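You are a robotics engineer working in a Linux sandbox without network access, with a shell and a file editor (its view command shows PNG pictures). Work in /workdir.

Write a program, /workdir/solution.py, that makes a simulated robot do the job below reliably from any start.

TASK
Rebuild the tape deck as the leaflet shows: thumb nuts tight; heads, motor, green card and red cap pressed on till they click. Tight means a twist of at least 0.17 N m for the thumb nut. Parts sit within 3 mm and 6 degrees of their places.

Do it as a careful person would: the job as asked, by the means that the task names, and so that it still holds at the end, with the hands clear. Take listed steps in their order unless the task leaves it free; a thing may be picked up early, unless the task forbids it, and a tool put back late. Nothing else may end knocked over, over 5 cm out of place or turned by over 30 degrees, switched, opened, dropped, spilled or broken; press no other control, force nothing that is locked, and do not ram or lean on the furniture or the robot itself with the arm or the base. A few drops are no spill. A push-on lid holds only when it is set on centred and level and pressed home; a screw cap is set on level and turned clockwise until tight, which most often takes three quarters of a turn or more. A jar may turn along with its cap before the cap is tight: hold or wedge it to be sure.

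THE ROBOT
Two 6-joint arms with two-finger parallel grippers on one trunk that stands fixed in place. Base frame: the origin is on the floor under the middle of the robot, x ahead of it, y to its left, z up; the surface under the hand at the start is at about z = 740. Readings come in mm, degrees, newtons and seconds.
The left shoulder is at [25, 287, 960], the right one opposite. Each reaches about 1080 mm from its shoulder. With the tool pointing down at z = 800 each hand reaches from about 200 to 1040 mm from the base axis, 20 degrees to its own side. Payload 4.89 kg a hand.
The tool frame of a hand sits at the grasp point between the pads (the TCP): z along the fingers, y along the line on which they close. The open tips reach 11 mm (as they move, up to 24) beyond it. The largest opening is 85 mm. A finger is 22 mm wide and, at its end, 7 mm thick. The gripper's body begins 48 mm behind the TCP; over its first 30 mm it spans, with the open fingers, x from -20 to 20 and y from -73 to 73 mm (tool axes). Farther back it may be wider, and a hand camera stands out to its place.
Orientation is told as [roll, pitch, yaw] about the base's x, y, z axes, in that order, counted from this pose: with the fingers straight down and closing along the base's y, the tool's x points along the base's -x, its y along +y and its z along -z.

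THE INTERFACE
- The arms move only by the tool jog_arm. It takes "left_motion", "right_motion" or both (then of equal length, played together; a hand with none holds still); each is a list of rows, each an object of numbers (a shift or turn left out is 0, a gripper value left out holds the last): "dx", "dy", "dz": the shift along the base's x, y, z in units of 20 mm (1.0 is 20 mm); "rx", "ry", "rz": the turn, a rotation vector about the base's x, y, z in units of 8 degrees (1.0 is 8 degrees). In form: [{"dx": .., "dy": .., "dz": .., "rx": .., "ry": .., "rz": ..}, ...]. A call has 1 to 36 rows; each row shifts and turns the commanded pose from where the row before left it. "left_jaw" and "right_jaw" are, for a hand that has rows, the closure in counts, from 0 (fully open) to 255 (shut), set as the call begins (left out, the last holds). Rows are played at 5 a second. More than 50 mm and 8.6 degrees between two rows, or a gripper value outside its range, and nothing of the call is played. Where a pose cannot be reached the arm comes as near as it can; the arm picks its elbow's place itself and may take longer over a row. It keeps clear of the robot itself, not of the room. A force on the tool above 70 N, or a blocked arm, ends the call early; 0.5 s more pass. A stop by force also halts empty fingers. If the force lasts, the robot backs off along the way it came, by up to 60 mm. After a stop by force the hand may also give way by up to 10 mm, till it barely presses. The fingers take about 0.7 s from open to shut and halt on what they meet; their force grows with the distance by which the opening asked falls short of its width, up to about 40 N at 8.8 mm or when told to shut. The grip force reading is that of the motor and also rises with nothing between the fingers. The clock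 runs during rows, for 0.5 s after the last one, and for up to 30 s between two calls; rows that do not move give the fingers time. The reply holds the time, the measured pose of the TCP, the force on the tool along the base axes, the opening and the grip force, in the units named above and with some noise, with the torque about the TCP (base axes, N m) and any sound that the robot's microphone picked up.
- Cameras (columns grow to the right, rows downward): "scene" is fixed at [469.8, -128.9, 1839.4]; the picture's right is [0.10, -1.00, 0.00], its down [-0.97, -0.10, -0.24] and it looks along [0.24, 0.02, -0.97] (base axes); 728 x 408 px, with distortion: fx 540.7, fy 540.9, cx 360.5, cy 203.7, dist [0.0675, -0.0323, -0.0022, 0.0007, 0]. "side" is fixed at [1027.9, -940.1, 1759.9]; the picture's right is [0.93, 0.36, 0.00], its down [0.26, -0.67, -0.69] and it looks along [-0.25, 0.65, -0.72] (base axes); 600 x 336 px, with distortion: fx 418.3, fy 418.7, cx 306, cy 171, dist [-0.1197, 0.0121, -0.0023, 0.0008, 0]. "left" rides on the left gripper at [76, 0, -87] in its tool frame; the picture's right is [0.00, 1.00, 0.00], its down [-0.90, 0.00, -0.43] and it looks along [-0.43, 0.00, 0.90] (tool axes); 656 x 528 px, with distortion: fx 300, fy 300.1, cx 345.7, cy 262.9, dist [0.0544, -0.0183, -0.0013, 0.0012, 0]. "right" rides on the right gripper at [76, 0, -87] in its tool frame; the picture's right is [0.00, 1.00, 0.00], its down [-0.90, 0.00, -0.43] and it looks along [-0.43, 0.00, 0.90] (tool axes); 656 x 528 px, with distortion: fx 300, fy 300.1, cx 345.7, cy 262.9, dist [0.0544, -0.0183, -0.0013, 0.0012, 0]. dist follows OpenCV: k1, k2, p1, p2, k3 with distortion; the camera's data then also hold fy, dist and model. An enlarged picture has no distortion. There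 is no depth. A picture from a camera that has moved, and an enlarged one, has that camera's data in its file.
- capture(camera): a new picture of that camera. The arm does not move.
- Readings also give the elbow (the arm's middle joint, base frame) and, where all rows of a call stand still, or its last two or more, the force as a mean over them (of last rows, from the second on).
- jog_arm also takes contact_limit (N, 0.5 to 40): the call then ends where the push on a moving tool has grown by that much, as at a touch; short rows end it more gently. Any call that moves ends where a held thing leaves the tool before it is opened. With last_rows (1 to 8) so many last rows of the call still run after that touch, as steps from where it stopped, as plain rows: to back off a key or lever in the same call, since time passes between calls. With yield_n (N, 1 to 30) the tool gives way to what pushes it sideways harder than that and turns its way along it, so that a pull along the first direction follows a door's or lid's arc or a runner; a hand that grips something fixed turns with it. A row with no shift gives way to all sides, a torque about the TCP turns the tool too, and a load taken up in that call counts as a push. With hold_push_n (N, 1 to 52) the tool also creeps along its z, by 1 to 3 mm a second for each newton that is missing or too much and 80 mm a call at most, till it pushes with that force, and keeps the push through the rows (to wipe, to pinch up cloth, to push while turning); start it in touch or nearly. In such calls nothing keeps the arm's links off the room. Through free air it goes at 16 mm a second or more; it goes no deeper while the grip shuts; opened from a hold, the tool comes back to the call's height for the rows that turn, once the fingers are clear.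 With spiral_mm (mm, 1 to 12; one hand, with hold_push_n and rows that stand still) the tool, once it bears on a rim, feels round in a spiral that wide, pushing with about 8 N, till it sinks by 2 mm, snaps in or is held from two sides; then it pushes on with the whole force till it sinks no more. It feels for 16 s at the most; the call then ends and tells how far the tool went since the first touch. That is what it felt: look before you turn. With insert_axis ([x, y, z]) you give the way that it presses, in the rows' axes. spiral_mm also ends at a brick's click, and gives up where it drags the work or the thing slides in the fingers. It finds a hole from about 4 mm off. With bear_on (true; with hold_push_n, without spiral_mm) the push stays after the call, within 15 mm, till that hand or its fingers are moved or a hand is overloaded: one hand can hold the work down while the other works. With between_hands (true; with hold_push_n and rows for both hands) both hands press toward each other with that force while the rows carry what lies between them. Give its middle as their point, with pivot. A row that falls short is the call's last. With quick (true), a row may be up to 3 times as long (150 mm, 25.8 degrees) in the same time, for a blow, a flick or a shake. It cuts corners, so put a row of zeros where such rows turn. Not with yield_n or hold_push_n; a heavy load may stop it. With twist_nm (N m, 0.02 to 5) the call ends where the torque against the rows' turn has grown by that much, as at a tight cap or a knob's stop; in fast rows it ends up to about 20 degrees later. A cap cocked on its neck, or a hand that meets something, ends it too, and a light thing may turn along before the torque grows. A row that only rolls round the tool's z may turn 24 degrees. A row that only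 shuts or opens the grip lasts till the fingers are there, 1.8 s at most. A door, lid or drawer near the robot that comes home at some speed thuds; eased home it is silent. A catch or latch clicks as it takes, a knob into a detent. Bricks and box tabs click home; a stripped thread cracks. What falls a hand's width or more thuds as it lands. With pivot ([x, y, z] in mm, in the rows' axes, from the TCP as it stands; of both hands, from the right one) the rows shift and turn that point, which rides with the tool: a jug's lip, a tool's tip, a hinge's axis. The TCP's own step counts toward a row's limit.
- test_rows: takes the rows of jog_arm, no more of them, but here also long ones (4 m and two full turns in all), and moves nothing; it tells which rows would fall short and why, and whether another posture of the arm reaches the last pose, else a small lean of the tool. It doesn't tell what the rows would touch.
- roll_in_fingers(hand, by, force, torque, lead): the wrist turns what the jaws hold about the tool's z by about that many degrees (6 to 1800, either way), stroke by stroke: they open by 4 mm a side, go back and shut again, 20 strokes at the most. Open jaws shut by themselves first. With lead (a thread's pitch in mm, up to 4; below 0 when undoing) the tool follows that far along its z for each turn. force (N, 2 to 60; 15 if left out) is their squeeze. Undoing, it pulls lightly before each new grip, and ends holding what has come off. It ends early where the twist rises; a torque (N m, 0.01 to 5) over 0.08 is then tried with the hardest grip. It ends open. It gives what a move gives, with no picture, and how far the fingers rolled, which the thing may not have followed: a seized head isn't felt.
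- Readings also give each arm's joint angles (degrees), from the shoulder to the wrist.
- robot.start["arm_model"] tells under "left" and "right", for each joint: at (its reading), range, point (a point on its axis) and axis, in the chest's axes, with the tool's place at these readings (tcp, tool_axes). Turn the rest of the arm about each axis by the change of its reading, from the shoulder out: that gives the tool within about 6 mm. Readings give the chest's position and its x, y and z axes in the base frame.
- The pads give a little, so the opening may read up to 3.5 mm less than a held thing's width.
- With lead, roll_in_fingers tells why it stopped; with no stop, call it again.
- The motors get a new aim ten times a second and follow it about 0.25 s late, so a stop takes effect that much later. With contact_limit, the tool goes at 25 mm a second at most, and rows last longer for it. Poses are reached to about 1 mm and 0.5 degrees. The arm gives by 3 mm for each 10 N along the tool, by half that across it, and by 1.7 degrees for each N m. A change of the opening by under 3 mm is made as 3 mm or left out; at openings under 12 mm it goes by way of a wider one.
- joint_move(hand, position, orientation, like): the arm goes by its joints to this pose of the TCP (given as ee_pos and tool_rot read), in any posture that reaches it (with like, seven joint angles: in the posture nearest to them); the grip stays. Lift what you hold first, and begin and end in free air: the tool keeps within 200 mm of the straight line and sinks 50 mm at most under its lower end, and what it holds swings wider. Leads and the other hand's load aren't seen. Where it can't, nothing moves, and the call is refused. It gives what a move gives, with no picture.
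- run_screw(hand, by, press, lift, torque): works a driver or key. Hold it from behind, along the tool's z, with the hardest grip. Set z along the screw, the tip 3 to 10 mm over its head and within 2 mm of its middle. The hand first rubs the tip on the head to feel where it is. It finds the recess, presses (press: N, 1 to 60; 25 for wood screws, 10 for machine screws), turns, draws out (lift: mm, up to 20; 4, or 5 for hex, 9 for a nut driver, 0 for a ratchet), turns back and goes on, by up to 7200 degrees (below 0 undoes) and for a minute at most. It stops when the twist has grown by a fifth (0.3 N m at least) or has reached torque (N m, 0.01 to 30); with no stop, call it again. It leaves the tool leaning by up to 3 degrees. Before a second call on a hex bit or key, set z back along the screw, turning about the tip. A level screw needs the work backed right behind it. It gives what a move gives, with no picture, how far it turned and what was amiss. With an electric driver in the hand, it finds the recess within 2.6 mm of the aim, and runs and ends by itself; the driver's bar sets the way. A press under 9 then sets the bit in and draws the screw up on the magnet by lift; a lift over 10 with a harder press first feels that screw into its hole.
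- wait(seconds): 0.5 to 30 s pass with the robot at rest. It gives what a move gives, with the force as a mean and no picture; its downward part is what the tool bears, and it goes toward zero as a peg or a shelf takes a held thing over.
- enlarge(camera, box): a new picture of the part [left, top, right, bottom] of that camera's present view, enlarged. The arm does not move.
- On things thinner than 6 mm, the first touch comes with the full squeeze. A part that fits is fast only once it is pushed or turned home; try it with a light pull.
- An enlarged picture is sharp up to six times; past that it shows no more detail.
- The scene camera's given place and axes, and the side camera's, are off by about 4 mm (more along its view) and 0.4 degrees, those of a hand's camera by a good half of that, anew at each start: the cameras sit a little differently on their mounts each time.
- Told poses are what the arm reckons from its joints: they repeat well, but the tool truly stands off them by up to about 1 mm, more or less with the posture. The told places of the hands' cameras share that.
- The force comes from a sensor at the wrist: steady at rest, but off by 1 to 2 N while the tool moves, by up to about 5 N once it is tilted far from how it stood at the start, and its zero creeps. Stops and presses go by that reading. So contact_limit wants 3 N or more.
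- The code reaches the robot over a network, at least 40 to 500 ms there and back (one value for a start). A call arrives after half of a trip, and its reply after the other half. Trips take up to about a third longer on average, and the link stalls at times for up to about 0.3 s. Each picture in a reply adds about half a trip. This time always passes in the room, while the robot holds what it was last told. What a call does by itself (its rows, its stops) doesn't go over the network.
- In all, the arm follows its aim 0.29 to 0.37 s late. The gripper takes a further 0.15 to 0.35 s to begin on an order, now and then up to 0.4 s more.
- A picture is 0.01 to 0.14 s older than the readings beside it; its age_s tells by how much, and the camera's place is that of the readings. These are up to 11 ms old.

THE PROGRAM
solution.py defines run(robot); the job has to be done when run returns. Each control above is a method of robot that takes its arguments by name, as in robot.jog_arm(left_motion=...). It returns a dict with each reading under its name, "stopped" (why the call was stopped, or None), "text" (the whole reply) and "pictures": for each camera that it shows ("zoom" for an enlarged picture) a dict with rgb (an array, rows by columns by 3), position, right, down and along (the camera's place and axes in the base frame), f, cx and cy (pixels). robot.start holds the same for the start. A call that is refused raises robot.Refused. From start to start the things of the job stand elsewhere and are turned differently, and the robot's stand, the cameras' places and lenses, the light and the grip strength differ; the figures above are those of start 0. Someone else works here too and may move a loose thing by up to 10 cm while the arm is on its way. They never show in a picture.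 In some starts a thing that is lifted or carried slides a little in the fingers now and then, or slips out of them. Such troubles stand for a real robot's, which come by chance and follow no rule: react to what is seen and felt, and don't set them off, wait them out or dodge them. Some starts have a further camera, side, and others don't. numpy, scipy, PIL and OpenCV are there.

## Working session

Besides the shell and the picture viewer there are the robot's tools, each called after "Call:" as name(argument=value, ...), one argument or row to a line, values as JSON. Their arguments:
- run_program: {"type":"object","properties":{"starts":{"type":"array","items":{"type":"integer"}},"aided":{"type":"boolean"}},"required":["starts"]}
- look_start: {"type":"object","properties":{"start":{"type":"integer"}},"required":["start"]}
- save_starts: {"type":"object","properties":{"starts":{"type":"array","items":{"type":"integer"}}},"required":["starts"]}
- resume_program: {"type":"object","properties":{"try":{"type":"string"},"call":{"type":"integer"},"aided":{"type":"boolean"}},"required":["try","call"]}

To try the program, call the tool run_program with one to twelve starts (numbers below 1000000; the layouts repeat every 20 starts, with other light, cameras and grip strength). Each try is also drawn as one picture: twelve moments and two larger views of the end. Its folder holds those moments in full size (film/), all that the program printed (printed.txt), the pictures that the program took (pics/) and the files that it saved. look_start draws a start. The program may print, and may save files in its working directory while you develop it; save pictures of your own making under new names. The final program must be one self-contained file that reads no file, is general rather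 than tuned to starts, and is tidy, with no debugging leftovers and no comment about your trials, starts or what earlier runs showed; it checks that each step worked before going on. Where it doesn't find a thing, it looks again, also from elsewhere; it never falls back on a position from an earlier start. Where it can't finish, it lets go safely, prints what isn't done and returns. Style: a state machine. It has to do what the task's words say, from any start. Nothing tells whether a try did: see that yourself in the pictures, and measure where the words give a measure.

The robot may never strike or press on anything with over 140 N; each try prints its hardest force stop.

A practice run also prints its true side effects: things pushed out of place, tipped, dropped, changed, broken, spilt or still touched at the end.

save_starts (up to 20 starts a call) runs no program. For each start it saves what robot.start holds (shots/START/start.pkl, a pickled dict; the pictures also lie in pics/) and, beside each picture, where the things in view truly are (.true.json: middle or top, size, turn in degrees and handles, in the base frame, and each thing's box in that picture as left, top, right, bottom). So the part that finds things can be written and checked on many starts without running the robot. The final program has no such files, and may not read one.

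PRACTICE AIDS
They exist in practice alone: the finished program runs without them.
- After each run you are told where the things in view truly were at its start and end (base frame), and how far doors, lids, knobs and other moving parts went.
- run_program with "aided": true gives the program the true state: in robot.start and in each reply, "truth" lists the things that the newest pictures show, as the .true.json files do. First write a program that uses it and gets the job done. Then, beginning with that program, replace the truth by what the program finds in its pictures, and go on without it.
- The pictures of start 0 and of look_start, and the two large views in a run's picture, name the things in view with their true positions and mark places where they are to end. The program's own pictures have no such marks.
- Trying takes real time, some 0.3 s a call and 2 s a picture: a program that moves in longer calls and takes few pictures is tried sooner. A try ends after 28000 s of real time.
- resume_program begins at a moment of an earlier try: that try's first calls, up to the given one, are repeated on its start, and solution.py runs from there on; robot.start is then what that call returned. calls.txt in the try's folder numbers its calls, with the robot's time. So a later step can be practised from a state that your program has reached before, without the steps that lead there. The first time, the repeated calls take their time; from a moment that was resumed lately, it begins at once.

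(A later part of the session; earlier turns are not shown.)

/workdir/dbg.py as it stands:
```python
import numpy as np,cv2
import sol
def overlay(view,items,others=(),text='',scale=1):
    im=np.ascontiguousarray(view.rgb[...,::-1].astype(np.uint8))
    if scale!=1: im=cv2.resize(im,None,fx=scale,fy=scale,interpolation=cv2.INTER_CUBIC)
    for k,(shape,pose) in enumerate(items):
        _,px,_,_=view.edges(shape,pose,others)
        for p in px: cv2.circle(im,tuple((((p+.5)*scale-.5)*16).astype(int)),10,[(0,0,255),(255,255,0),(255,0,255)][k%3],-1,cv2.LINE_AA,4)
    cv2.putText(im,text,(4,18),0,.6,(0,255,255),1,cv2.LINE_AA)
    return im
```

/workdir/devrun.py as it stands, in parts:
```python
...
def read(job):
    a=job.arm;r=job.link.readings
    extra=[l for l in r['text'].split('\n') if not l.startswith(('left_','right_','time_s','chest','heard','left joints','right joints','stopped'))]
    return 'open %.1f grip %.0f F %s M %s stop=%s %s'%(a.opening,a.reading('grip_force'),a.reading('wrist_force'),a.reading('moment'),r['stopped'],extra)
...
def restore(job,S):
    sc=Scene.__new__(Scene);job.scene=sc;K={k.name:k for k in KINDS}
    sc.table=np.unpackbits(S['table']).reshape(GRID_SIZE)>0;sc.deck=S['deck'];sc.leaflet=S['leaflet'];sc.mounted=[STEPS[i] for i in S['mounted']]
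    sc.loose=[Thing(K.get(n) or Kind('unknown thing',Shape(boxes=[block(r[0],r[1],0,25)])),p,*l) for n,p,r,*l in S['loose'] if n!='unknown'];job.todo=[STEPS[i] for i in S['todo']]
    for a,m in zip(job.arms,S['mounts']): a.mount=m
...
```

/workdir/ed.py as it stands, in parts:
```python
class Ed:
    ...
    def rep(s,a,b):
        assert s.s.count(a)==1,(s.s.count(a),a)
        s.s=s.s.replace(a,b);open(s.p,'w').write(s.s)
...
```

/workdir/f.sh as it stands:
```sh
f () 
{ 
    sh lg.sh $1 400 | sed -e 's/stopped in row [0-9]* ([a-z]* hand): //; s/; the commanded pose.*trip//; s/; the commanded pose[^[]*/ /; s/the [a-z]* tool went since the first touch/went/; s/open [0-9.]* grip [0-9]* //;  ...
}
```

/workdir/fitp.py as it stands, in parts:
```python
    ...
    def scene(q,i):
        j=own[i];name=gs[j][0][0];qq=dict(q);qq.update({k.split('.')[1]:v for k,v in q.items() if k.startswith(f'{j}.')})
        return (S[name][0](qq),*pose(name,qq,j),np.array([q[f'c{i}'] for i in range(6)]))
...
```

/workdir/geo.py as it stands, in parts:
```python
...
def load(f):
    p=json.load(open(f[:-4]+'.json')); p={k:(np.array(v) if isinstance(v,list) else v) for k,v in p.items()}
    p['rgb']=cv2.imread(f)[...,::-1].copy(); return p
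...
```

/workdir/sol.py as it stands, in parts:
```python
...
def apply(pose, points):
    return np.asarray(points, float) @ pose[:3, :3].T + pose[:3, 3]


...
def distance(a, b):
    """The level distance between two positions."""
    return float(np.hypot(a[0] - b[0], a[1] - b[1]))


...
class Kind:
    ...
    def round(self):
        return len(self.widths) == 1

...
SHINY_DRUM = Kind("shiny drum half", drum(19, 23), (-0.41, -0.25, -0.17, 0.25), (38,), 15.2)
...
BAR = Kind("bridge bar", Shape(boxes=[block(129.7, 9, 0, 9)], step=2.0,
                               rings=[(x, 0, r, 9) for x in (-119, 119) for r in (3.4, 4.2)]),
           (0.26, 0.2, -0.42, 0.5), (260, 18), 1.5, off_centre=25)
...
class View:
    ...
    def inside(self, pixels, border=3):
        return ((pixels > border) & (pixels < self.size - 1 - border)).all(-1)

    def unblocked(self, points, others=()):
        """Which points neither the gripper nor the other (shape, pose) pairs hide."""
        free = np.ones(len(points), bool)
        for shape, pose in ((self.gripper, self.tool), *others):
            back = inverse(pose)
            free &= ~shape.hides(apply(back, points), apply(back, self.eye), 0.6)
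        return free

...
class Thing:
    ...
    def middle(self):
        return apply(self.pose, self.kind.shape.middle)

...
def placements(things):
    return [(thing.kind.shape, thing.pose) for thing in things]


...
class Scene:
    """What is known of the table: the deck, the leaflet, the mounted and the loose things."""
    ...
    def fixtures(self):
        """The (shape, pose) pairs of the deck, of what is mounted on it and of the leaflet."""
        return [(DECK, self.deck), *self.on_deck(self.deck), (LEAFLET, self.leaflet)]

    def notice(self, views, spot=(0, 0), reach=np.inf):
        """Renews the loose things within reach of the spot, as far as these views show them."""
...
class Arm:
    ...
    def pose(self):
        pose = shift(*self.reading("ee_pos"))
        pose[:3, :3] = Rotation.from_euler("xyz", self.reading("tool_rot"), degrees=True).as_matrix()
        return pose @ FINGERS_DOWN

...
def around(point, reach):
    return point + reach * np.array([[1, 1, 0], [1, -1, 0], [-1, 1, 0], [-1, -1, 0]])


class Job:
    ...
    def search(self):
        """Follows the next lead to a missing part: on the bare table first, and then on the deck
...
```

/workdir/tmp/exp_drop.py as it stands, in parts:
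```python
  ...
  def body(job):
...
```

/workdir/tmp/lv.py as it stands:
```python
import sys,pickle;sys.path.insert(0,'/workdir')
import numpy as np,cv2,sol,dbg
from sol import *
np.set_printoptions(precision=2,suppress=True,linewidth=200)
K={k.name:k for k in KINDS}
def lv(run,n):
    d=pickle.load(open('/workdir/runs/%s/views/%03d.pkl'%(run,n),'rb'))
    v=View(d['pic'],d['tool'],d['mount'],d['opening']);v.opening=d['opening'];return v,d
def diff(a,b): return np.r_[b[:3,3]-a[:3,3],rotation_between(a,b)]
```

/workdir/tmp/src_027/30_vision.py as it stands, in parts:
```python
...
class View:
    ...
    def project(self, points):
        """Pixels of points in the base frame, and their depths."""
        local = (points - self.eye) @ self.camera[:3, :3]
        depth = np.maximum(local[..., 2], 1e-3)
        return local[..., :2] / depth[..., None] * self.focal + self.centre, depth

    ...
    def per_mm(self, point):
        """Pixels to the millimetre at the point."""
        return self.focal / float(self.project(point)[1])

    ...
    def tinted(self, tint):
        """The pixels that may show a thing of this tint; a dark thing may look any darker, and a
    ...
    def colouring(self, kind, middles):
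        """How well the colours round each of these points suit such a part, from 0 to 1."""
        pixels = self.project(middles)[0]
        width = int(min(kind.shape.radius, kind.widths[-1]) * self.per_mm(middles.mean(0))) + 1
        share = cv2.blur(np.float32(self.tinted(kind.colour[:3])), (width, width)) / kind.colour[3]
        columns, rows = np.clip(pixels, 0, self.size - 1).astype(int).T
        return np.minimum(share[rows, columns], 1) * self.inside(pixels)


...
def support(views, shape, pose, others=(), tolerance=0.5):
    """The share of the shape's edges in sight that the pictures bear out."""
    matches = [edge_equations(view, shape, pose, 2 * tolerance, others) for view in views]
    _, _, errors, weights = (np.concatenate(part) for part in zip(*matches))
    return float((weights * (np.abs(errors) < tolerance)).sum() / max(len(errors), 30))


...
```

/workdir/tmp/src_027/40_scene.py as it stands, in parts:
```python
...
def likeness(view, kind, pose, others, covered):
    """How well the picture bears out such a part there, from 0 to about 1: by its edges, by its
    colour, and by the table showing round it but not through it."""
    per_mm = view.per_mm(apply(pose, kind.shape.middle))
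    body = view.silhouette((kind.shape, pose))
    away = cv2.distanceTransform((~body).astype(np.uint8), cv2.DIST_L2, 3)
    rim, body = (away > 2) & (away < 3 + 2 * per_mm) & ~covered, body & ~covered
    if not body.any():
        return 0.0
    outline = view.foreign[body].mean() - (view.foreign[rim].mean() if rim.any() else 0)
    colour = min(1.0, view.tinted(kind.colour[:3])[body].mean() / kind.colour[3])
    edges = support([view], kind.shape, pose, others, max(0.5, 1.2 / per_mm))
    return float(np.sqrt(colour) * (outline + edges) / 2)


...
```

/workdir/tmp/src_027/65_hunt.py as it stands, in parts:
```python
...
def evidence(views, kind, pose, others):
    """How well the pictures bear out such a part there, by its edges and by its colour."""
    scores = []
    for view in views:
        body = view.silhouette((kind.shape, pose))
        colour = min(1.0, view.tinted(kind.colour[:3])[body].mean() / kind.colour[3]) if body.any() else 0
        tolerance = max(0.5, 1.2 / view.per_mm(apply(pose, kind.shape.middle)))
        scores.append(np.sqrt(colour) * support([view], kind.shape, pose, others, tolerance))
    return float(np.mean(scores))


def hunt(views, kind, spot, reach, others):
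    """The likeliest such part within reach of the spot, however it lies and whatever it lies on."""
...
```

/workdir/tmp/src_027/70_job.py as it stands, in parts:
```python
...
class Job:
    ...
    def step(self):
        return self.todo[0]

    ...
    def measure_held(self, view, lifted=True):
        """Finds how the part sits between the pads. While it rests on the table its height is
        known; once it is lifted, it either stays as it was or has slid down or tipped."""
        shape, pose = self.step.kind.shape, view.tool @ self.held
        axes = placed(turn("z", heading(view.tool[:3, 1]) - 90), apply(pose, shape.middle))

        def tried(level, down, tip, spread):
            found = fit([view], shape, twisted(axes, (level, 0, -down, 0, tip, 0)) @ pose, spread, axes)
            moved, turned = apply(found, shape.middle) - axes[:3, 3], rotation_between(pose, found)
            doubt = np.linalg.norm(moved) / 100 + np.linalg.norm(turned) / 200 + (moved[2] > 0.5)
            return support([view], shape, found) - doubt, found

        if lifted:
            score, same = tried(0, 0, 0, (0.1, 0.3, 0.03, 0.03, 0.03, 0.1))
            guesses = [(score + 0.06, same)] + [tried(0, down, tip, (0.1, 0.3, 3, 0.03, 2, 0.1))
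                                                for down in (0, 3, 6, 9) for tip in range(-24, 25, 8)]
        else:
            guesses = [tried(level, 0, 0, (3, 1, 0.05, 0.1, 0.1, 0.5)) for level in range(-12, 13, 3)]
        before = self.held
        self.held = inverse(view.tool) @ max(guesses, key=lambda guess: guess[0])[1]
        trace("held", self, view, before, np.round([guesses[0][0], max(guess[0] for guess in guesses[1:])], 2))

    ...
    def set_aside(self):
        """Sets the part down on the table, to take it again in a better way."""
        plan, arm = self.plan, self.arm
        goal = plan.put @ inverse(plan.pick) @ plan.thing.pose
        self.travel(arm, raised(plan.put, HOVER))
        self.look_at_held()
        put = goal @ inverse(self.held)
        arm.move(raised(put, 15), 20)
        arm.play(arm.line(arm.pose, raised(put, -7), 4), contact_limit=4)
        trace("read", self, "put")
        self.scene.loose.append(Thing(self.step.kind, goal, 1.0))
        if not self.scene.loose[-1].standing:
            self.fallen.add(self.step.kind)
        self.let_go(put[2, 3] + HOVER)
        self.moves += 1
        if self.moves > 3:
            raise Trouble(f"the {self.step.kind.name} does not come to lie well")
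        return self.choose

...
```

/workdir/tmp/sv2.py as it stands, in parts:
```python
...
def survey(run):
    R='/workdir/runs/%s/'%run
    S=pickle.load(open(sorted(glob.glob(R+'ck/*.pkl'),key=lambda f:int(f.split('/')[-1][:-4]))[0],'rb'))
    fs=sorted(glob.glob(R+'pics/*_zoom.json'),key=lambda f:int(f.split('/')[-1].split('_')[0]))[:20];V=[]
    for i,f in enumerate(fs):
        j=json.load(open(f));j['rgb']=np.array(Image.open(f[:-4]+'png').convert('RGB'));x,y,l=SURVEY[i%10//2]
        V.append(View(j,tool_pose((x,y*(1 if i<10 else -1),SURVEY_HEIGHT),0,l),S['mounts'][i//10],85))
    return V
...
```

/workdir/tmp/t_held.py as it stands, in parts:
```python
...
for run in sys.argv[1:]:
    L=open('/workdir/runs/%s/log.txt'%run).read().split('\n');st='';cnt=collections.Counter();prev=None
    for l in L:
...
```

View /workdir/tmp/o.png

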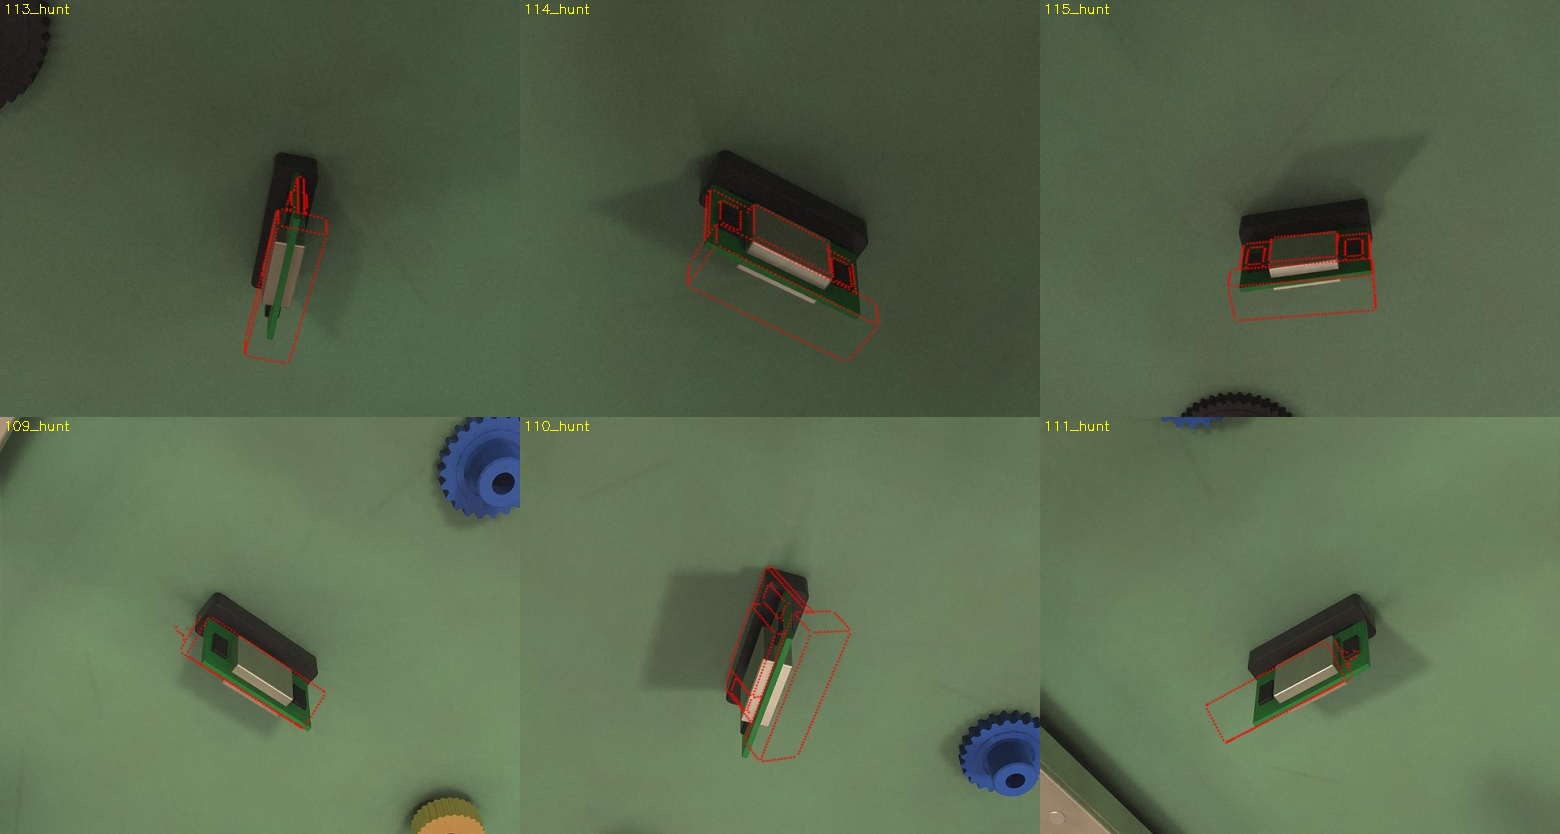

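```bash
cd /workdir && . ./f.sh; grep -n -m1 -B14 "stops so far" runs/027_start60/log.txt | sed -e 's/stopped in row [0-9]* ([a-z]* hand): //; s/; the commanded pose.*trip//; s/; the commanded pose[^[]*/ /; s/ real=.*//' | cut -c1-230; cat tmp/t_hunt.py; cat tmp/sv2.py; for s in 55 56 58 59; do grep -m1 -B1 "== choose" runs/027_start$s/log.txt | head -1; done
```

```text
66-  #30 held [ 0.12  0.34 26.  ] change [-0.01  0.03  0.    0.    0.    0.  ] support 1.00 [0.02 1.  ]
67-   lifted open 24.0 grip 34 F [0.2, 0.3, -0.8] M [-0.05, 0.03, -0.01] stop=None []
68-== aim [thumb nut] call 103 t=200
69-  #31 held [ 0.13  0.33 26.  ] change [ 0.01 -0.01  0.   -0.   -0.   -0.  ] support 0.92 [0.98 0.92]
70-  #32 deck change [ 0.05  0.09  0.   -0.   -0.   -0.15] support 0.95
71-  #33 held [ 0.14  0.33 26.  ] change [ 0.01 -0.    0.   -0.   -0.   -0.  ] support 0.94 [1.   0.94]
72-  #34 deck change [ 0.14 -0.21  0.   -0.   -0.    0.03] support 0.89
73-== lower [thumb nut] call 107 t=204
74-   entry off [-0.18  0.01 14.09 -0.12  0.07 -0.2 ] open 24.0 grip 34 F [0.2, 0.5, -0.8] M [-0.06, 0.02, 0.01] stop=None []
75-   lowered off [-0.28  0.01  5.99 -0.12  0.07 -0.2 ] open 24.0 grip 34 F [0.1, 0.4, 0.6] M [-0.03, 0.0, 0.02] stop=the force on the tool changed by as much as was asked []
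76-== screw [thumb nut] call 110 t=209
77-   started off [ -0.48  -0.39   5.69  -0.     0.   -79.8 ] open 24.0 grip 34 F [-1.1, -0.4, 5.5] M [-0.04, 0.09, 0.03] stop=None []
78-   rolled off [  -0.78    0.01    3.19    0.18   -0.05 -149.4 ] open 36.0 grip 0 F [0.1, 0.6, -0.1] M [-0.08, 0.01, 0.0] stop=None ['fingers rolled: 970.0', 'strokes: 6']
79-   rolled off [  -0.98   -0.39    0.69    0.12    0.07 -149.1 ] open 36.0 grip 0 F [-0.7, 0.8, 0.4] M [-0.11, -0.1, 0.0] stop=None ['fingers rolled: 900.0', 'strokes: 6']
80:   rolled off [ -0.68   0.51  -0.61  -0.27   0.57 -14.7 ] open 29.6 grip 0 F [-0.1, 1.0, 0.0] M [-0.14, -0.02, -0.01] stop=the force on the tool passed its limit at 70 N (the readings are from after the stop) ['stops so far: 1,
import sys,glob,time;sys.path.insert(0,'/workdir/tmp')
from lv import *
import devrun
class J: arms=[]
run=sys.argv[1];ns=[int(f[-7:-4]) for f in sorted(glob.glob('/workdir/runs/%s/views/*.pkl'%run)) if pickle.load(open(f,'rb')).get('what')=='wide']
ims=[]
for i in range(0,len(ns),3):
    if len(sys.argv)>2 and str(i//3) not in sys.argv[2:]: continue
    vd=[lv(run,n) for n in ns[i:i+3]];vs=[v for v,d in vd];d=vd[0][1];j=J();devrun.restore(j,d['state']);sc=j.scene;kind=K[d['kind']]
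    oth=sc.fixtures()+placements(sc.loose);t0=time.time()
    t=hunt(vs,kind,d['spot'],130,oth);things,nw=hunt.things
    print(kind.name,'%.0fs'%(time.time()-t0),'windows',nw)
    for q in sorted(things,key=lambda q:-q.likeness)[:16:3]: print('    ',q.middle.round(1),q.pose[:3,2],'%.2f %.2f'%(q.score,q.likeness))
    if t:
        row=[]
        for v in vs:
            im=dbg.overlay(v,[(kind.shape,t.pose)],oth,scale=3);c=v.project(t.middle)[0]*3;row.append(cv2.getRectSubPix(im,(300,300),tuple(c)))
        ims.append(np.vstack(row))
cv2.imwrite('/workdir/tmp/o.png',np.hstack(ims))
"""survey regression from run folders: python3 tmp/sv2.py 020_start50 ..."""
import sys,glob,json,pickle,collections;sys.path[:0]=['/workdir','/workdir/tmp']
from sol import *
from PIL import Image
np.set_printoptions(precision=2,suppress=True,linewidth=200)
def survey(run):
    R='/workdir/runs/%s/'%run
    S=pickle.load(open(sorted(glob.glob(R+'ck/*.pkl'),key=lambda f:int(f.split('/')[-1][:-4]))[0],'rb'))
    fs=sorted(glob.glob(R+'pics/*_zoom.json'),key=lambda f:int(f.split('/')[-1].split('_')[0]))[:20];V=[]
    for i,f in enumerate(fs):
        j=json.load(open(f));j['rgb']=np.array(Image.open(f[:-4]+'png').convert('RGB'));x,y,l=SURVEY[i%10//2]
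        V.append(View(j,tool_pose((x,y*(1 if i<10 else -1),SURVEY_HEIGHT),0,l),S['mounts'][i//10],85))
    return V
if __name__=='__main__':
  want=collections.Counter(s.kind.name for s in STEPS)
  for pat in sys.argv[1:]:
   for run in sorted(f.split('/')[-1] for f in glob.glob('/workdir/runs/'+pat+'*')):
    V=survey(run);sc=Scene(V);sc.notice(V);have=collections.Counter(t.kind.name for t in sc.loose)
    print(run,'missing',list(want-have),'extra',list(have-want),[(t.kind.name[:9],t.middle[:2].round().tolist(),round(t.likeness,2)) for t in sc.loose if t.likeness<0.66 or t.kind is SHINY_DRUM and t.likeness<.85])
   [('motor_', [949.0, -397.0], 0.72), ('thumb nut', [947.0, -324.0], 0.96), ('pinch rol', [916.0, -97.0], 0.77), ('guide rol', [835.0, -386.0], 0.94), ('idler gea', [833.0, -501.0], 0.7), ('large cam', [834.0, 169.0], 0.84), ('dull drum', [812.0, 357.0], 0.95), ('thumb nut', [736.0, -435.0], 0.89), ('thumb nut', [729.0, 268.0], 0.91), ('guide rol', [713.0, 104.0], 0.92), ('audio hea_', [715.0, -506.0], 0.82), ('black ree', [710.0, 163.0], 0.76), ('bridge ba', [639.0, -116.0], 0.85), ('white ree', [635.0, -302.0], 0.69), ('green car_', [622.0, 164.0], 0.75), ('erase hea_', [594.0, -168.0], 0.94), ('red cap', [582.0, -92.0], 0.96), ('small gea', [573.0, 30.0], 0.68), ('unknown t', [747.0, -324.0], 0.0)]
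   [('black ree', [867.0, 289.0], 0.76), ('idler gea', [795.0, -496.0], 0.68), ('large cam', [796.0, 193.0], 0.8), ('guide rol', [725.0, 198.0], 0.89), ('guide rol', [719.0, -457.0], 1.0), ('guide rol_', [724.0, -496.0], 0.63), ('white ree', [692.0, -340.0], 0.79), ('dull drum', [674.0, 103.0], 0.93), ('small gea', [626.0, 332.0], 0.7), ('red cap', [612.0, 249.0], 0.98), ('pinch rol', [610.0, -305.0], 0.86), ('green car_', [550.0, 183.0], 0.76), ('thumb nut', [537.0, -275.0], 0.87), ('audio hea_', [535.0, -389.0], 0.93), ('bridge ba', [506.0, -33.0], 0.82), ('shiny dru', [515.0, -522.0], 0.88), ('thumb nut', [479.0, -273.0], 0.66), ('erase hea_', [437.0, 175.0], 0.87), ('guide rol_', [726.0, -509.0], 0.58), ('guide rol', [719.0, -457.0], 1.0), ('guide rol', [719.0, -457.0], 1.0), ('unknown t', [1084.0, -556.0], 0.0), ('unknown t', [1082.0, -650.0], 0.0), ('unknown t', [1047.0, -700.0], 0.0), ('unknown t', [980.0, -701.0], 0.0), ('unknown t', [574.0, -700.0], 0.0), ('unknown t', [462.0, -0.0], 0.0)]
   [('thumb nut', [833.0, -358.0], 0.91), ('motor_', [798.0, -197.0], 0.77), ('small gea', [765.0, 295.0], 0.79), ('dull drum', [778.0, 83.0], 0.96), ('green car_', [743.0, 172.0], 0.75), ('shiny dru', [724.0, -459.0], 0.89), ('black ree', [668.0, 118.0], 0.79), ('white ree', [643.0, -339.0], 0.73), ('thumb nut', [618.0, 364.0], 0.9), ('guide rol', [595.0, 262.0], 0.88), ('thumb nut', [579.0, -369.0], 0.89), ('erase hea_', [557.0, 84.0], 0.97), ('red cap', [522.0, 146.0], 0.98), ('audio hea_', [524.0, -576.0], 0.9), ('guide rol', [499.0, -251.0], 0.9), ('bridge ba', [498.0, -41.0], 0.93), ('pinch rol', [490.0, -326.0], 0.93), ('idler gea', [474.0, -384.0], 0.74), ('large cam', [476.0, 243.0], 0.81)]
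   [('idler gea', [820.0, -203.0], 0.73), ('thumb nut', [706.0, -285.0], 0.88), ('dull drum', [693.0, 509.0], 0.93), ('thumb nut', [673.0, 413.0], 0.8), ('green car_', [645.0, 285.0], 0.76), ('shiny dru', [604.0, -166.0], 0.93), ('black ree', [588.0, 458.0], 0.79), ('thumb nut', [547.0, -238.0], 0.91), ('guide rol', [538.0, -367.0], 0.99), ('guide rol_', [494.0, -275.0], 0.67), ('small gea', [487.0, 218.0], 0.69), ('guide rol', [472.0, 109.0], 0.85), ('erase hea_', [473.0, 300.0], 0.95), ('large cam', [481.0, 426.0], 0.79), ('white ree', [477.0, -92.0], 0.74), ('audio hea_', [443.0, -171.0], 0.84), ('bridge ba', [437.0, 130.0], 0.79), ('pinch rol', [386.0, -82.0], 0.87), ('red cap', [362.0, 302.0], 0.88), ('motor_', [495.0, -268.0], 0.75)]
```

```bash
cd /workdir && sed -n 80,92p runs/027_start60/log.txt | cut -c1-330; grep -h -E "rolled|nipped" runs/027_start5[4-6]/log.txt | sed -e 's/stopped in row [0-9]* ([a-z]* hand): //; s/; the commanded pose.*trip//; s/; the commanded pose[^[]*/ /; s/ real=.*//' | grep -v "stop=None \['fingers" | cut -c1-260; sed -n 113,118p runs/027_start60/calls.txt | cut -c1-300
```

```text
   rolled off [ -0.68   0.51  -0.61  -0.27   0.57 -14.7 ] open 29.6 grip 0 F [-0.1, 1.0, 0.0] M [-0.14, -0.02, -0.01] stop=the force on the tool passed its limit at 70 N (the readings are from after the stop); the commanded pose is now the measured one ['stops so far: 1, the hardest at 70 N', 'fingers rolled: 200.0', 'strokes: 3
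   nipped off [ -0.38  -0.39  -0.51  -0.37   0.56 -14.7 ] open 24.0 grip 34 F [0.2, -3.8, 0.5] M [-0.12, -0.02, 0.12] stop=None ['stops so far: 1, the hardest at 70 N']
   rolled off [-1.08 -0.79 -0.71 -0.23  0.56 -3.3 ] open 35.6 grip 0 F [0.2, 0.8, -0.1] M [-0.11, 0.02, 0.0] stop=the twist at the wrist rose to the torque asked for ['stops so far: 1, the hardest at 70 N', 'fingers rolled: 46.0', 'strokes: 2']
   nipped off [-0.98 -0.89 -0.61 -0.31  0.52 14.2 ] open 24.0 grip 34 F [0.3, 0.5, 0.4] M [-0.05, 0.04, -0.18] stop=stopped in row 4 (right hand): the torque grew by the amount asked; the commanded pose is now the measured one ['stops so far: 1, the hardest at 70 N']
== release [thumb nut] call 121 t=394 real=412
  #35 pre [ 0.76 -0.02 -0.61] support 0.87
== check [thumb nut] call 124 t=397 real=417
  #36 deck change [-0.34 -0.47  0.01 -0.   -0.   -0.18] support 0.92
  #37 rise *0.1:0.98 0.2:0.98 8.8:0.41 9.1:0.43
== next_step [thumb nut] call 125 t=397 real=418
== choose [pinch roller] call 125 t=397 real=418
== approach [pinch roller] call 125 t=397 real=418
  #38 [('pinch rol', 0.93)]
   rolled off [ -0.11  -0.01  -0.8    0.34  -0.75 -10.11] open 35.6 grip 0 F [0.0, 0.4, -0.2] M [-0.06, -0.02, 0.01] stop=the twist at the wrist rose to the torque asked for ['fingers rolled: 203.0', 'strokes: 4']
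   nipped off [ 0.09  0.09 -0.9   0.14 -0.79 -9.61] open 24.1 grip 39 F [0.1, -0.5, -0.4] M [-0.03, 0.03, 0.21] stop=None []
   rolled off [-0.31 -0.11 -1.9   0.54 -1.2  26.69] open 35.6 grip 0 F [0.6, -0.3, -0.2] M [0.02, 0.07, 0.0] stop=the twist at the wrist rose to the torque asked for ['fingers rolled: 141.0', 'strokes: 4']
   nipped off [-0.11  0.09 -1.6   0.73 -1.12 44.29] open 24.1 grip 39 F [0.0, 0.1, 0.3] M [-0.05, 0.03, -0.16] stop=the torque grew by the amount asked []
   rolled off [ -0.55  -0.15   0.35   0.21   1.03 -27.36] open 35.6 grip 0 F [0.3, 0.2, -1.0] M [-0.02, 0.04, 0.02] stop=the twist at the wrist rose to the torque asked for ['fingers rolled: 220.0', 'strokes: 4']
   nipped off [ -0.65   0.25   0.45   0.35   0.94 -11.77] open 24.1 grip 39 F [-0.1, 0.3, -1.1] M [-0.01, -0.05, -0.17] stop=the torque grew by the amount asked []
   rolled off [-0.47  0.02  3.24 -0.02 -0.23 42.57] open 36.0 grip 0 F [0.6, 0.1, -0.8] M [0.02, 0.09, 0.02] stop=the twist at the wrist rose to the torque asked for ['fingers rolled: 228.0', 'strokes: 4']
   nipped off [-0.47  0.02  3.34  0.02 -0.23 62.57] open 24.1 grip 39 F [0.1, 0.4, -0.4] M [-0.02, 0.03, -0.15] stop=the torque grew by the amount asked []
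   rolled off [ -1.15   0.02  -0.98  -0.31  -0.2  -24.29] open 35.9 grip 0 F [0.3, -0.2, 0.5] M [0.03, 0.03, -0.01] stop=the twist at the wrist rose to the torque asked for ['fingers rolled: 206.0', 'strokes: 4']
   nipped off [-1.15 -0.08 -1.08 -0.17 -0.23 -5.09] open 23.9 grip 32 F [-0.2, 0.2, 0.4] M [0.15, -0.02, -0.17] stop=the torque grew by the amount asked []
   rolled off [ -1.65   0.92   2.44   0.07  -0.8  -11.89] open 35.9 grip 0 F [0.4, 0.5, 0.3] M [-0.09, 0.05, -0.03] stop=the twist at the wrist rose to the torque asked for ['fingers rolled: 200.0', 'strokes: 4']
   nipped off [-1.75  0.72  2.54  0.13 -0.75 10.71] open 24.4 grip 32 F [0.7, 0.8, 0.1] M [-0.12, 0.12, -0.25] stop=the torque grew by the amount asked []
   rolled off [ -0.35  -0.45   1.81   0.6    0.05 -12.63] open 35.9 grip 0 F [-0.3, 0.3, 1.2] M [-0.05, -0.07, 0.01] stop=the twist at the wrist rose to the torque asked for ['fingers rolled: 205.0', 'strokes: 4']
   nipped off [-0.25 -0.45  1.81  0.41 -0.01  3.87] open 24.4 grip 32 F [-0.4, 0.9, 0.9] M [0.06, -0.12, -0.15] stop=the torque grew by the amount asked []
   rolled off [ -2.47   0.19   1.56  -0.46  -0.45 -20.11] open 36.8 grip 0 F [0.7, 0.3, -0.1] M [-0.05, 0.11, 0.0] stop=the twist at the wrist rose to the torque asked for ['fingers rolled: 205.0', 'strokes: 4']
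   nipped off [ -2.27   0.09   1.66  -0.27  -0.33 -20.11] open 24.0 grip 28 F [0.9, -0.1, -0.3] M [-0.05, 0.1, 0.22] stop=None []
   rolled off [ -2.27   0.09   1.76  -0.18  -0.32 -24.11] open 36.8 grip 0 F [0.6, 0.4, -0.5] M [-0.07, 0.08, -0.01] stop=the twist at the wrist rose to the torque asked for ['fingers rolled: 1.0', 'strokes: 2']
   nipped off [ -2.07   0.09   1.76  -0.18  -0.32 -23.61] open 24.0 grip 29 F [0.8, 0.0, -0.3] M [-0.17, 0.12, 0.18] stop=None []
   rolled off [-2.27  0.39  1.76 -0.2  -0.25 31.89] open 35.8 grip 0 F [0.7, 0.2, -0.6] M [-0.04, 0.09, 0.01] stop=the twist at the wrist rose to the torque asked for ['fingers rolled: 122.0', 'strokes: 4']
   nipped off [-2.37  0.49  1.86 -0.08 -0.22 54.39] open 24.0 grip 29 F [0.8, 0.1, -0.5] M [-0.01, 0.12, -0.17] stop=the torque grew by the amount asked []
   rolled off [  0.21   0.22   3.91  -0.58   0.04 -14.19] open 35.8 grip 0 F [0.2, -0.6, 0.2] M [0.08, 0.03, -0.04] stop=the twist at the wrist rose to the torque asked for ['fingers rolled: 205.0', 'strokes: 4']
   nipped off [ 0.31  0.42  3.91 -0.58 -0.07  9.01] open 24.0 grip 28 F [-0.1, -0.9, 0.4] M [0.11, -0.05, -0.21] stop=the torque grew by the amount asked []
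   rolled off [ -0.97   0.64   2.55  -0.38  -1.06 -22.96] open 36.5 grip 0 F [0.0, 0.5, -0.4] M [-0.09, -0.02, 0.03] stop=the twist at the wrist rose to the torque asked for ['fingers rolled: 211.0', 'strokes: 4']
   nipped off [ -0.77   0.54   2.55  -0.49  -1.14 -22.56] open 24.3 grip 29 F [-0.3, 0.4, -0.3] M [-0.23, -0.05, 0.23] stop=None []
   rolled off [ -1.07   0.44   2.55   0.05  -1.25 -27.45] open 37.1 grip 0 F [-0.3, 0.1, -0.2] M [-0.01, -0.05, 0.01] stop=the twist at the wrist rose to the torque asked for ['fingers rolled: 1.0', 'strokes: 2']
   nipped off [ -1.17   0.64   2.45   0.05  -1.32 -17.05] open 24.0 grip 29 F [-0.4, -0.1, 0.9] M [0.02, 0.04, -0.17] stop=the torque grew by the amount asked []
113 340.0 s roll_in_fingers
114 367.2 s roll_in_fingers
115 368.9 s jog_arm
116 370.3 s jog_arm
117 373.6 s jog_arm
118 388.1 s roll_in_fingers
```

```bash
cd /workdir && cat > tmp/t_hunt.py <<'E'
"""offline hunts: python3 tmp/t_hunt.py run[:n,n] ...   (n = first picture number)"""
import sys,glob,time;sys.path.insert(0,'/workdir/tmp')
from lv import *
import devrun,sol
class J: arms=[]
got=[]
sol.trace=lambda what,*a: got.append(a[-1])
ims=[]
for arg in sys.argv[1:]:
  run,_,sel=arg.partition(':')
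  ns=[int(f[-7:-4]) for f in sorted(glob.glob('/workdir/runs/%s/views/*.pkl'%run)) if pickle.load(open(f,'rb')).get('what')=='wide']
  for i in range(0,len(ns),3):
    if sel and str(ns[i]) not in sel.split(','): continue
    vd=[lv(run,n) for n in ns[i:i+3]];vs=[v for v,d in vd];d=vd[0][1];j=J();devrun.restore(j,d['state']);sc=j.scene;kind=K[d['kind']]
    oth=sc.fixtures()+placements(t for t in sc.loose if t.likeness>.6 or t.kind is kind);t0=time.time()
    t=hunt(vs,kind,d['spot'],d.get('reach',130),oth);things=sorted(got[-1],key=lambda q:-q.likeness);seen=[]
    for q in things:
        if all(np.linalg.norm(q.middle-r.middle)>3 or q.pose[:3,2]@r.pose[:3,2]<.95 for r in seen): seen.append(q)
    print(run[-2:],ns[i],kind.name,'%.0fs'%(time.time()-t0),' | '.join('%s %s %.2f'%(q.middle.round(),q.pose[:3,2],q.likeness) for q in seen[:2]),flush=True)
    if t:
        row=[]
        for v in vs:
            im=dbg.overlay(v,[(kind.shape,t.pose)],oth,scale=2);c=v.project(t.middle)[0]*2;w=int(2*2.6*kind.shape.radius*v.per_mm(t.middle));row.append(cv2.resize(cv2.getRectSubPix(im,(w,w),tuple(c)),(200,200)))
        ims.append(np.vstack(row))
if ims: cv2.imwrite('/workdir/tmp/o.png',np.hstack(ims))
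E
python3 - <<'E'
from ed import Ed
e=Ed('src/30_vision.py')
e.rep("width = int(min(kind.shape.radius, kind.widths[-1]) * self.per_mm(middles.mean(0))) + 1","width = int(min(kind.shape.radius, 25) * self.per_mm(middles.mean(0))) + 1")
e=Ed('src/65_hunt.py')
e.rep('''    """How well the pictures bear out such a part there, by its edges and by its colour."""''','''    """How well the pictures bear out such a part there: by its edges, by its colour, and by no
    table showing through it."""''')
e.rep('''        colour = min(1.0, view.tinted(kind.colour[:3])[body].mean() / kind.colour[3]) if body.any() else 0
        tolerance = max(0.5, 1.2 / view.per_mm(apply(pose, kind.shape.middle)))
        scores.append(np.sqrt(colour) * support([view], kind.shape, pose, others, tolerance))
''','''        colour, solid = ((mask & body).sum() / max(body.sum(), 1) for mask in (view.tinted(kind.colour[:3]), view.foreign))
        tolerance = max(0.5, 1.2 / view.per_mm(apply(pose, kind.shape.middle)))
        scores.append(np.sqrt(min(1.0, colour / kind.colour[3])) * solid * support([view], kind.shape, pose, others, tolerance))
''')
e=Ed('src/70_job.py')
e.rep('''        if not self.scene.loose[-1].standing:
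            self.fallen.add(self.step.kind)
''','')
e.rep('''            guesses = [tried(level, 0, 0, (3, 1, 0.05, 0.1, 0.1, 0.5)) for level in range(-12, 13, 3)]''','''            levels = [0] if self.step.kind is BAR else range(-12, 13, 3)
            guesses = [tried(level, 0, 0, (3, 1, 0.05, 0.1, 0.1, 0.5)) for level in levels]''')
E
sh build.sh; (python3 tmp/t_hunt.py 027_start54 027_start55 027_start57 027_start61 026_start51 > tmp/o1.txt & sleep 1; python3 tmp/t_hunt.py 027_start58 027_start60 > tmp/o2.txt; cp tmp/o.png tmp/o2.png; wait; cat tmp/o1.txt tmp/o2.txt)
```

```text
54 74 audio head 15s [ 872. -285.  752.] [-0.  0.  1.] 0.73 | [ 872. -285.  752.] [ 0.01  0.01 -1.  ] 0.49
54 91 erase head 8s [793. 126. 748.] [-0.2  -0.98 -0.02] 0.84 | [793. 126. 748.] [0.19 0.98 0.01] 0.60
54 96 erase head 10s [801. 125. 752.] [-0. -0.  1.] 0.91 | [801. 125. 752.] [ 0.02  0.01 -1.  ] 0.61
54 134 motor 6s [ 838. -226.  752.] [-0.16 -0.99 -0.01] 0.70 | [ 838. -224.  755.] [-0.12 -0.92 -0.36] 0.39
54 139 motor 4s [ 828. -275.  756.] [0. 0. 1.] 0.53 | [ 827. -275.  758.] [-0.01  0.   -1.  ] 0.29
55 117 motor 5s [ 927. -375.  752.] [-0.    1.    0.02] 0.61 | [ 927. -382.  752.] [ 0.01 -1.   -0.03] 0.40
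55 122 motor 4s [ 900. -350.  755.] [0.01 0.   1.  ] 0.46 | [ 900. -350.  758.] [-0.    0.01 -1.  ] 0.26
55 127 motor 4s [ 874. -325.  756.] [0. 0. 1.] 0.53 | [ 874. -325.  758.] [-0.01  0.01 -1.  ] 0.29
57 68 audio head 16s [ 825. -225.  748.] [-0. -1. -0.] 0.79 | [ 825. -225.  747.] [-0.    1.    0.01] 0.56
57 73 audio head 17s [ 825. -225.  752.] [0. 0. 1.] 0.76 | [ 825. -225.  752.] [ 0.01  0.01 -1.  ] 0.57
61 86 erase head 14s [774. 250. 747.] [-0.02 -1.   -0.01] 0.86 | [774. 250. 747.] [ 0.02  1.   -0.  ] 0.71
61 91 erase head 10s [775. 251. 752.] [-0. -0.  1.] 0.87 | [775. 251. 752.] [ 0.    0.01 -1.  ] 0.59
51 3 audio head 13s [913. -36. 751.] [-0.1  -0.99  0.07] 0.66 | [907. -35. 752.] [-0.  0.  1.] 0.63
51 13 motor 99s [765.  52. 781.] [0.01 0.01 1.  ] 0.69 | [765.  52. 775.] [-0. -0. -1.] 0.56
51 18 black reel table 11s [761. -77. 784.] [-0.01  0.45  0.89] 0.51 | [761. -83. 768.] [-0.02 -0.39 -0.92] 0.45
51 23 small gear 5s [689.  -7. 771.] [ 0.   -0.02  1.  ] 0.63 | [689.  -5. 772.] [0.06 0.29 0.95] 0.50
51 31 thumb nut 7s [780.   8. 777.] [-0.53  0.85  0.01] 0.83 | [778.  12. 777.] [ 0.53 -0.85 -0.01] 0.68
51 39 green card 60s [934.  61. 745.] [ 0.33  0.94 -0.05] 0.72 | [935.  62. 746.] [0.26 0.92 0.28] 0.51
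51 47 large cam gear 55s [770.  54. 806.] [-0.05  0.02  1.  ] 0.65 | [770.  53. 795.] [ 0.05 -0.01 -1.  ] 0.61
58 68 audio head 7s [ 522. -570.  748.] [0.59 0.81 0.01] 0.76 | [ 522. -570.  748.] [-0.59 -0.81 -0.  ] 0.51
58 73 audio head 8s [ 575. -450.  752.] [-0.  0.  1.] 0.75 | [ 575. -450.  752.] [ 0.03 -0.01 -1.  ] 0.53
58 108 green card 24s [750. 175. 745.] [ 0.87  0.49 -0.08] 0.61 | [750. 176. 747.] [ 0.81  0.35 -0.47] 0.41
58 113 green card 19s [750. 175. 755.] [-0. -0.  1.] 0.65 | [747. 177. 754.] [-0.24  0.11  0.96] 0.26
58 118 green card 31s [746. 167. 745.] [ 0.47  0.88 -0.08] 0.72 | [747. 169. 748.] [ 0.4   0.74 -0.54] 0.46
58 124 green card 22s [749. 176. 757.] [0.02 0.01 1.  ] 0.58 | [750. 177. 754.] [-0.01 -0.01  1.  ] 0.31
58 128 green card 19s [750. 174. 755.] [0. 0. 1.] 0.68 | [747. 176. 754.] [-0.23  0.11  0.97] 0.27
58 134 green card 24s [750. 175. 745.] [ 1.   -0.   -0.09] 0.66 | [751. 175. 748.] [ 0.85 -0.03 -0.53] 0.37
58 140 green card 22s [749. 174. 746.] [ 0.86  0.51 -0.08] 0.62 | [749. 173. 750.] [0.83 0.55 0.02] 0.38
58 146 green card 17s [751. 175. 755.] [-0.  0.  1.] 0.66 | [750. 180. 756.] [0.08 0.36 0.93] 0.25
60 104 green card 11s [775. 125. 745.] [ 0.5  -0.86 -0.03] 0.54 | [777. 124. 744.] [ 0.35 -0.83  0.43] 0.32
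60 109 green card 11s [774. 125. 755.] [-0. -0.  1.] 0.48 | [781. 126. 751.] [ 0.61 -0.04 -0.79] 0.29
60 114 green card 26s [800. 129. 745.] [ 0.01  0.99 -0.11] 0.61 | [800. 130. 742.] [0.01 0.9  0.43] 0.34
60 120 green card 19s [775. 125. 755.] [-0. -0.  1.] 0.58 | [771. 127. 754.] [-0.26  0.12  0.96] 0.26
60 194 bridge bar 14s [554. -32. 744.] [ 0. -0.  1.] 0.83 | [553. -40. 744.] [-0. -0.  1.] 0.69
```

```bash
cd /workdir && python3 - <<'E'
from ed import Ed
e=Ed('src/65_hunt.py')
e.rep('np.sqrt(min(1.0, colour / kind.colour[3])) * solid * support','np.sqrt(min(1.0, colour / kind.colour[3]) * solid) * support')
e=Ed('src/40_scene.py')
e.rep('''    rim, body = (away > 2) & (away < 3 + 2 * per_mm) & ~covered, body & ~covered
    if not body.any():
        return 0.0
''','''    if (body & ~covered).sum() <= 0.3 * body.sum():
        return 0.0
    rim, body = (away > 2) & (away < 3 + 2 * per_mm) & ~covered, body & ~covered
''')
E
sh build.sh; (python3 tmp/sv2.py 019 020_start4 > tmp/o1.txt & python3 tmp/sv2.py 020_start5 027 > tmp/o2.txt; wait; cat tmp/o1.txt tmp/o2.txt)
```

```text
019_start40 missing [] extra [] []
019_start41 missing [] extra [] []
019_start42 missing [] extra ['pinch roller'] [('pinch rol', [506.0, -120.0], 0.59)]
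019_start43 missing [] extra [] [('shiny dru', [929.0, -112.0], 0.82)]
019_start44 missing [] extra [] [('green car', [604.0, 240.0], 0.63)]
019_start46 missing [] extra ['unknown thing'] [('shiny dru', [823.0, -300.0], 0.8), ('idler gea', [629.0, -350.0], 0.55), ('unknown t', [797.0, 560.0], 0.0)]
020_start45 missing [] extra [] []
020_start47 missing [] extra [] []
020_start48 missing [] extra [] []
020_start49 missing [] extra [] [('idler gea', [648.0, -414.0], 0.62)]
020_start50 missing ['shiny drum half'] extra ['dull drum half'] []
020_start51 missing [] extra ['guide roller'] [('guide rol', [700.0, -180.0], 0.56)]
020_start52 missing [] extra [] [('thumb nut', [697.0, 265.0], 0.62)]
020_start53 missing ['shiny drum half'] extra ['thumb nut'] []
027_start54 missing [] extra [] []
027_start55 missing ['shiny drum half'] extra ['unknown thing'] [('unknown t', [747.0, -324.0], 0.0)]
027_start56 missing ['thumb nut'] extra ['unknown thing'] [('thumb nut', [480.0, -272.0], 0.65), ('unknown t', [461.0, -1.0], 0.0)]
027_start57 missing [] extra [] []
027_start58 missing [] extra [] []
027_start59 missing [] extra [] []
027_start60 missing [] extra [] []
027_start61 missing [] extra [] []
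```

```bash
cd /workdir && cat > tmp/t_sh.py <<'E'
import sys;sys.path[:0]=['/workdir','/workdir/tmp']
from sv2 import *
import dbg
ims=[]
for run,spot in (('020_start50',None),('020_start53',None),('027_start55',(748,-327)),('027_start56',(462,0))):
    V=survey(run);sc=Scene(V);sc.notice(V)
    if spot is None:
        S=pickle.load(open(sorted(glob.glob('/workdir/runs/%s/ck/*.pkl'%run),key=lambda f:int(f.split('/')[-1][:-4]))[3],'rb'))
        txt=open('/workdir/runs/%s/log.txt'%run).read();i=txt.index('== pick [shiny');import re
        spot=tuple(map(float,re.search(r'\((-?\d+),(-?\d+),',txt[i:]).groups()))
    print(run,spot,[(t.kind.name,t.middle.round(),round(t.likeness,2)) for t in sc.loose if distance(t.middle,spot)<60])
    p=np.array([*spot,750.]);pts=around(p,35);row=[]
    sh=[(v.inside(v.project(pts)[0])&v.unblocked(pts,sc.fixtures()[:-1])).mean()**4*v.focal*(v.eye[2]-750)/np.sum((v.eye-p)**2) for v in V]
    for i in np.argsort(sh)[::-1][:3]:
        v=V[i];c=v.project(p)[0];w=int(110*v.per_mm(p))
        crop=lambda im:cv2.resize(cv2.getRectSubPix(im,(w,w),tuple(c)),(200,200))
        m=np.uint8(np.dstack([v.foreign*120,v.tinted(SHINY_DRUM.colour[:3])*255,v.foreign*120]))
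        row+=[crop(np.ascontiguousarray(v.rgb[...,::-1]).astype(np.uint8)),crop(m)]
    ims.append(np.hstack(row))
cv2.imwrite('tmp/o.png',np.vstack(ims))
E
python3 tmp/t_sh.py
```

```text
020_start50 (525.0, -485.0) [('dull drum half', array([ 526., -484.,  752.]), 0.67)]
020_start53 (507.0, -281.0) []
027_start55 (748, -327) [('unknown thing', array([ 747., -324.,  752.]), 0.0)]
027_start56 (462, 0) [('bridge bar', array([507., -33., 745.]), 0.81), ('unknown thing', array([461.,  -1., 752.]), 0.0)]
```

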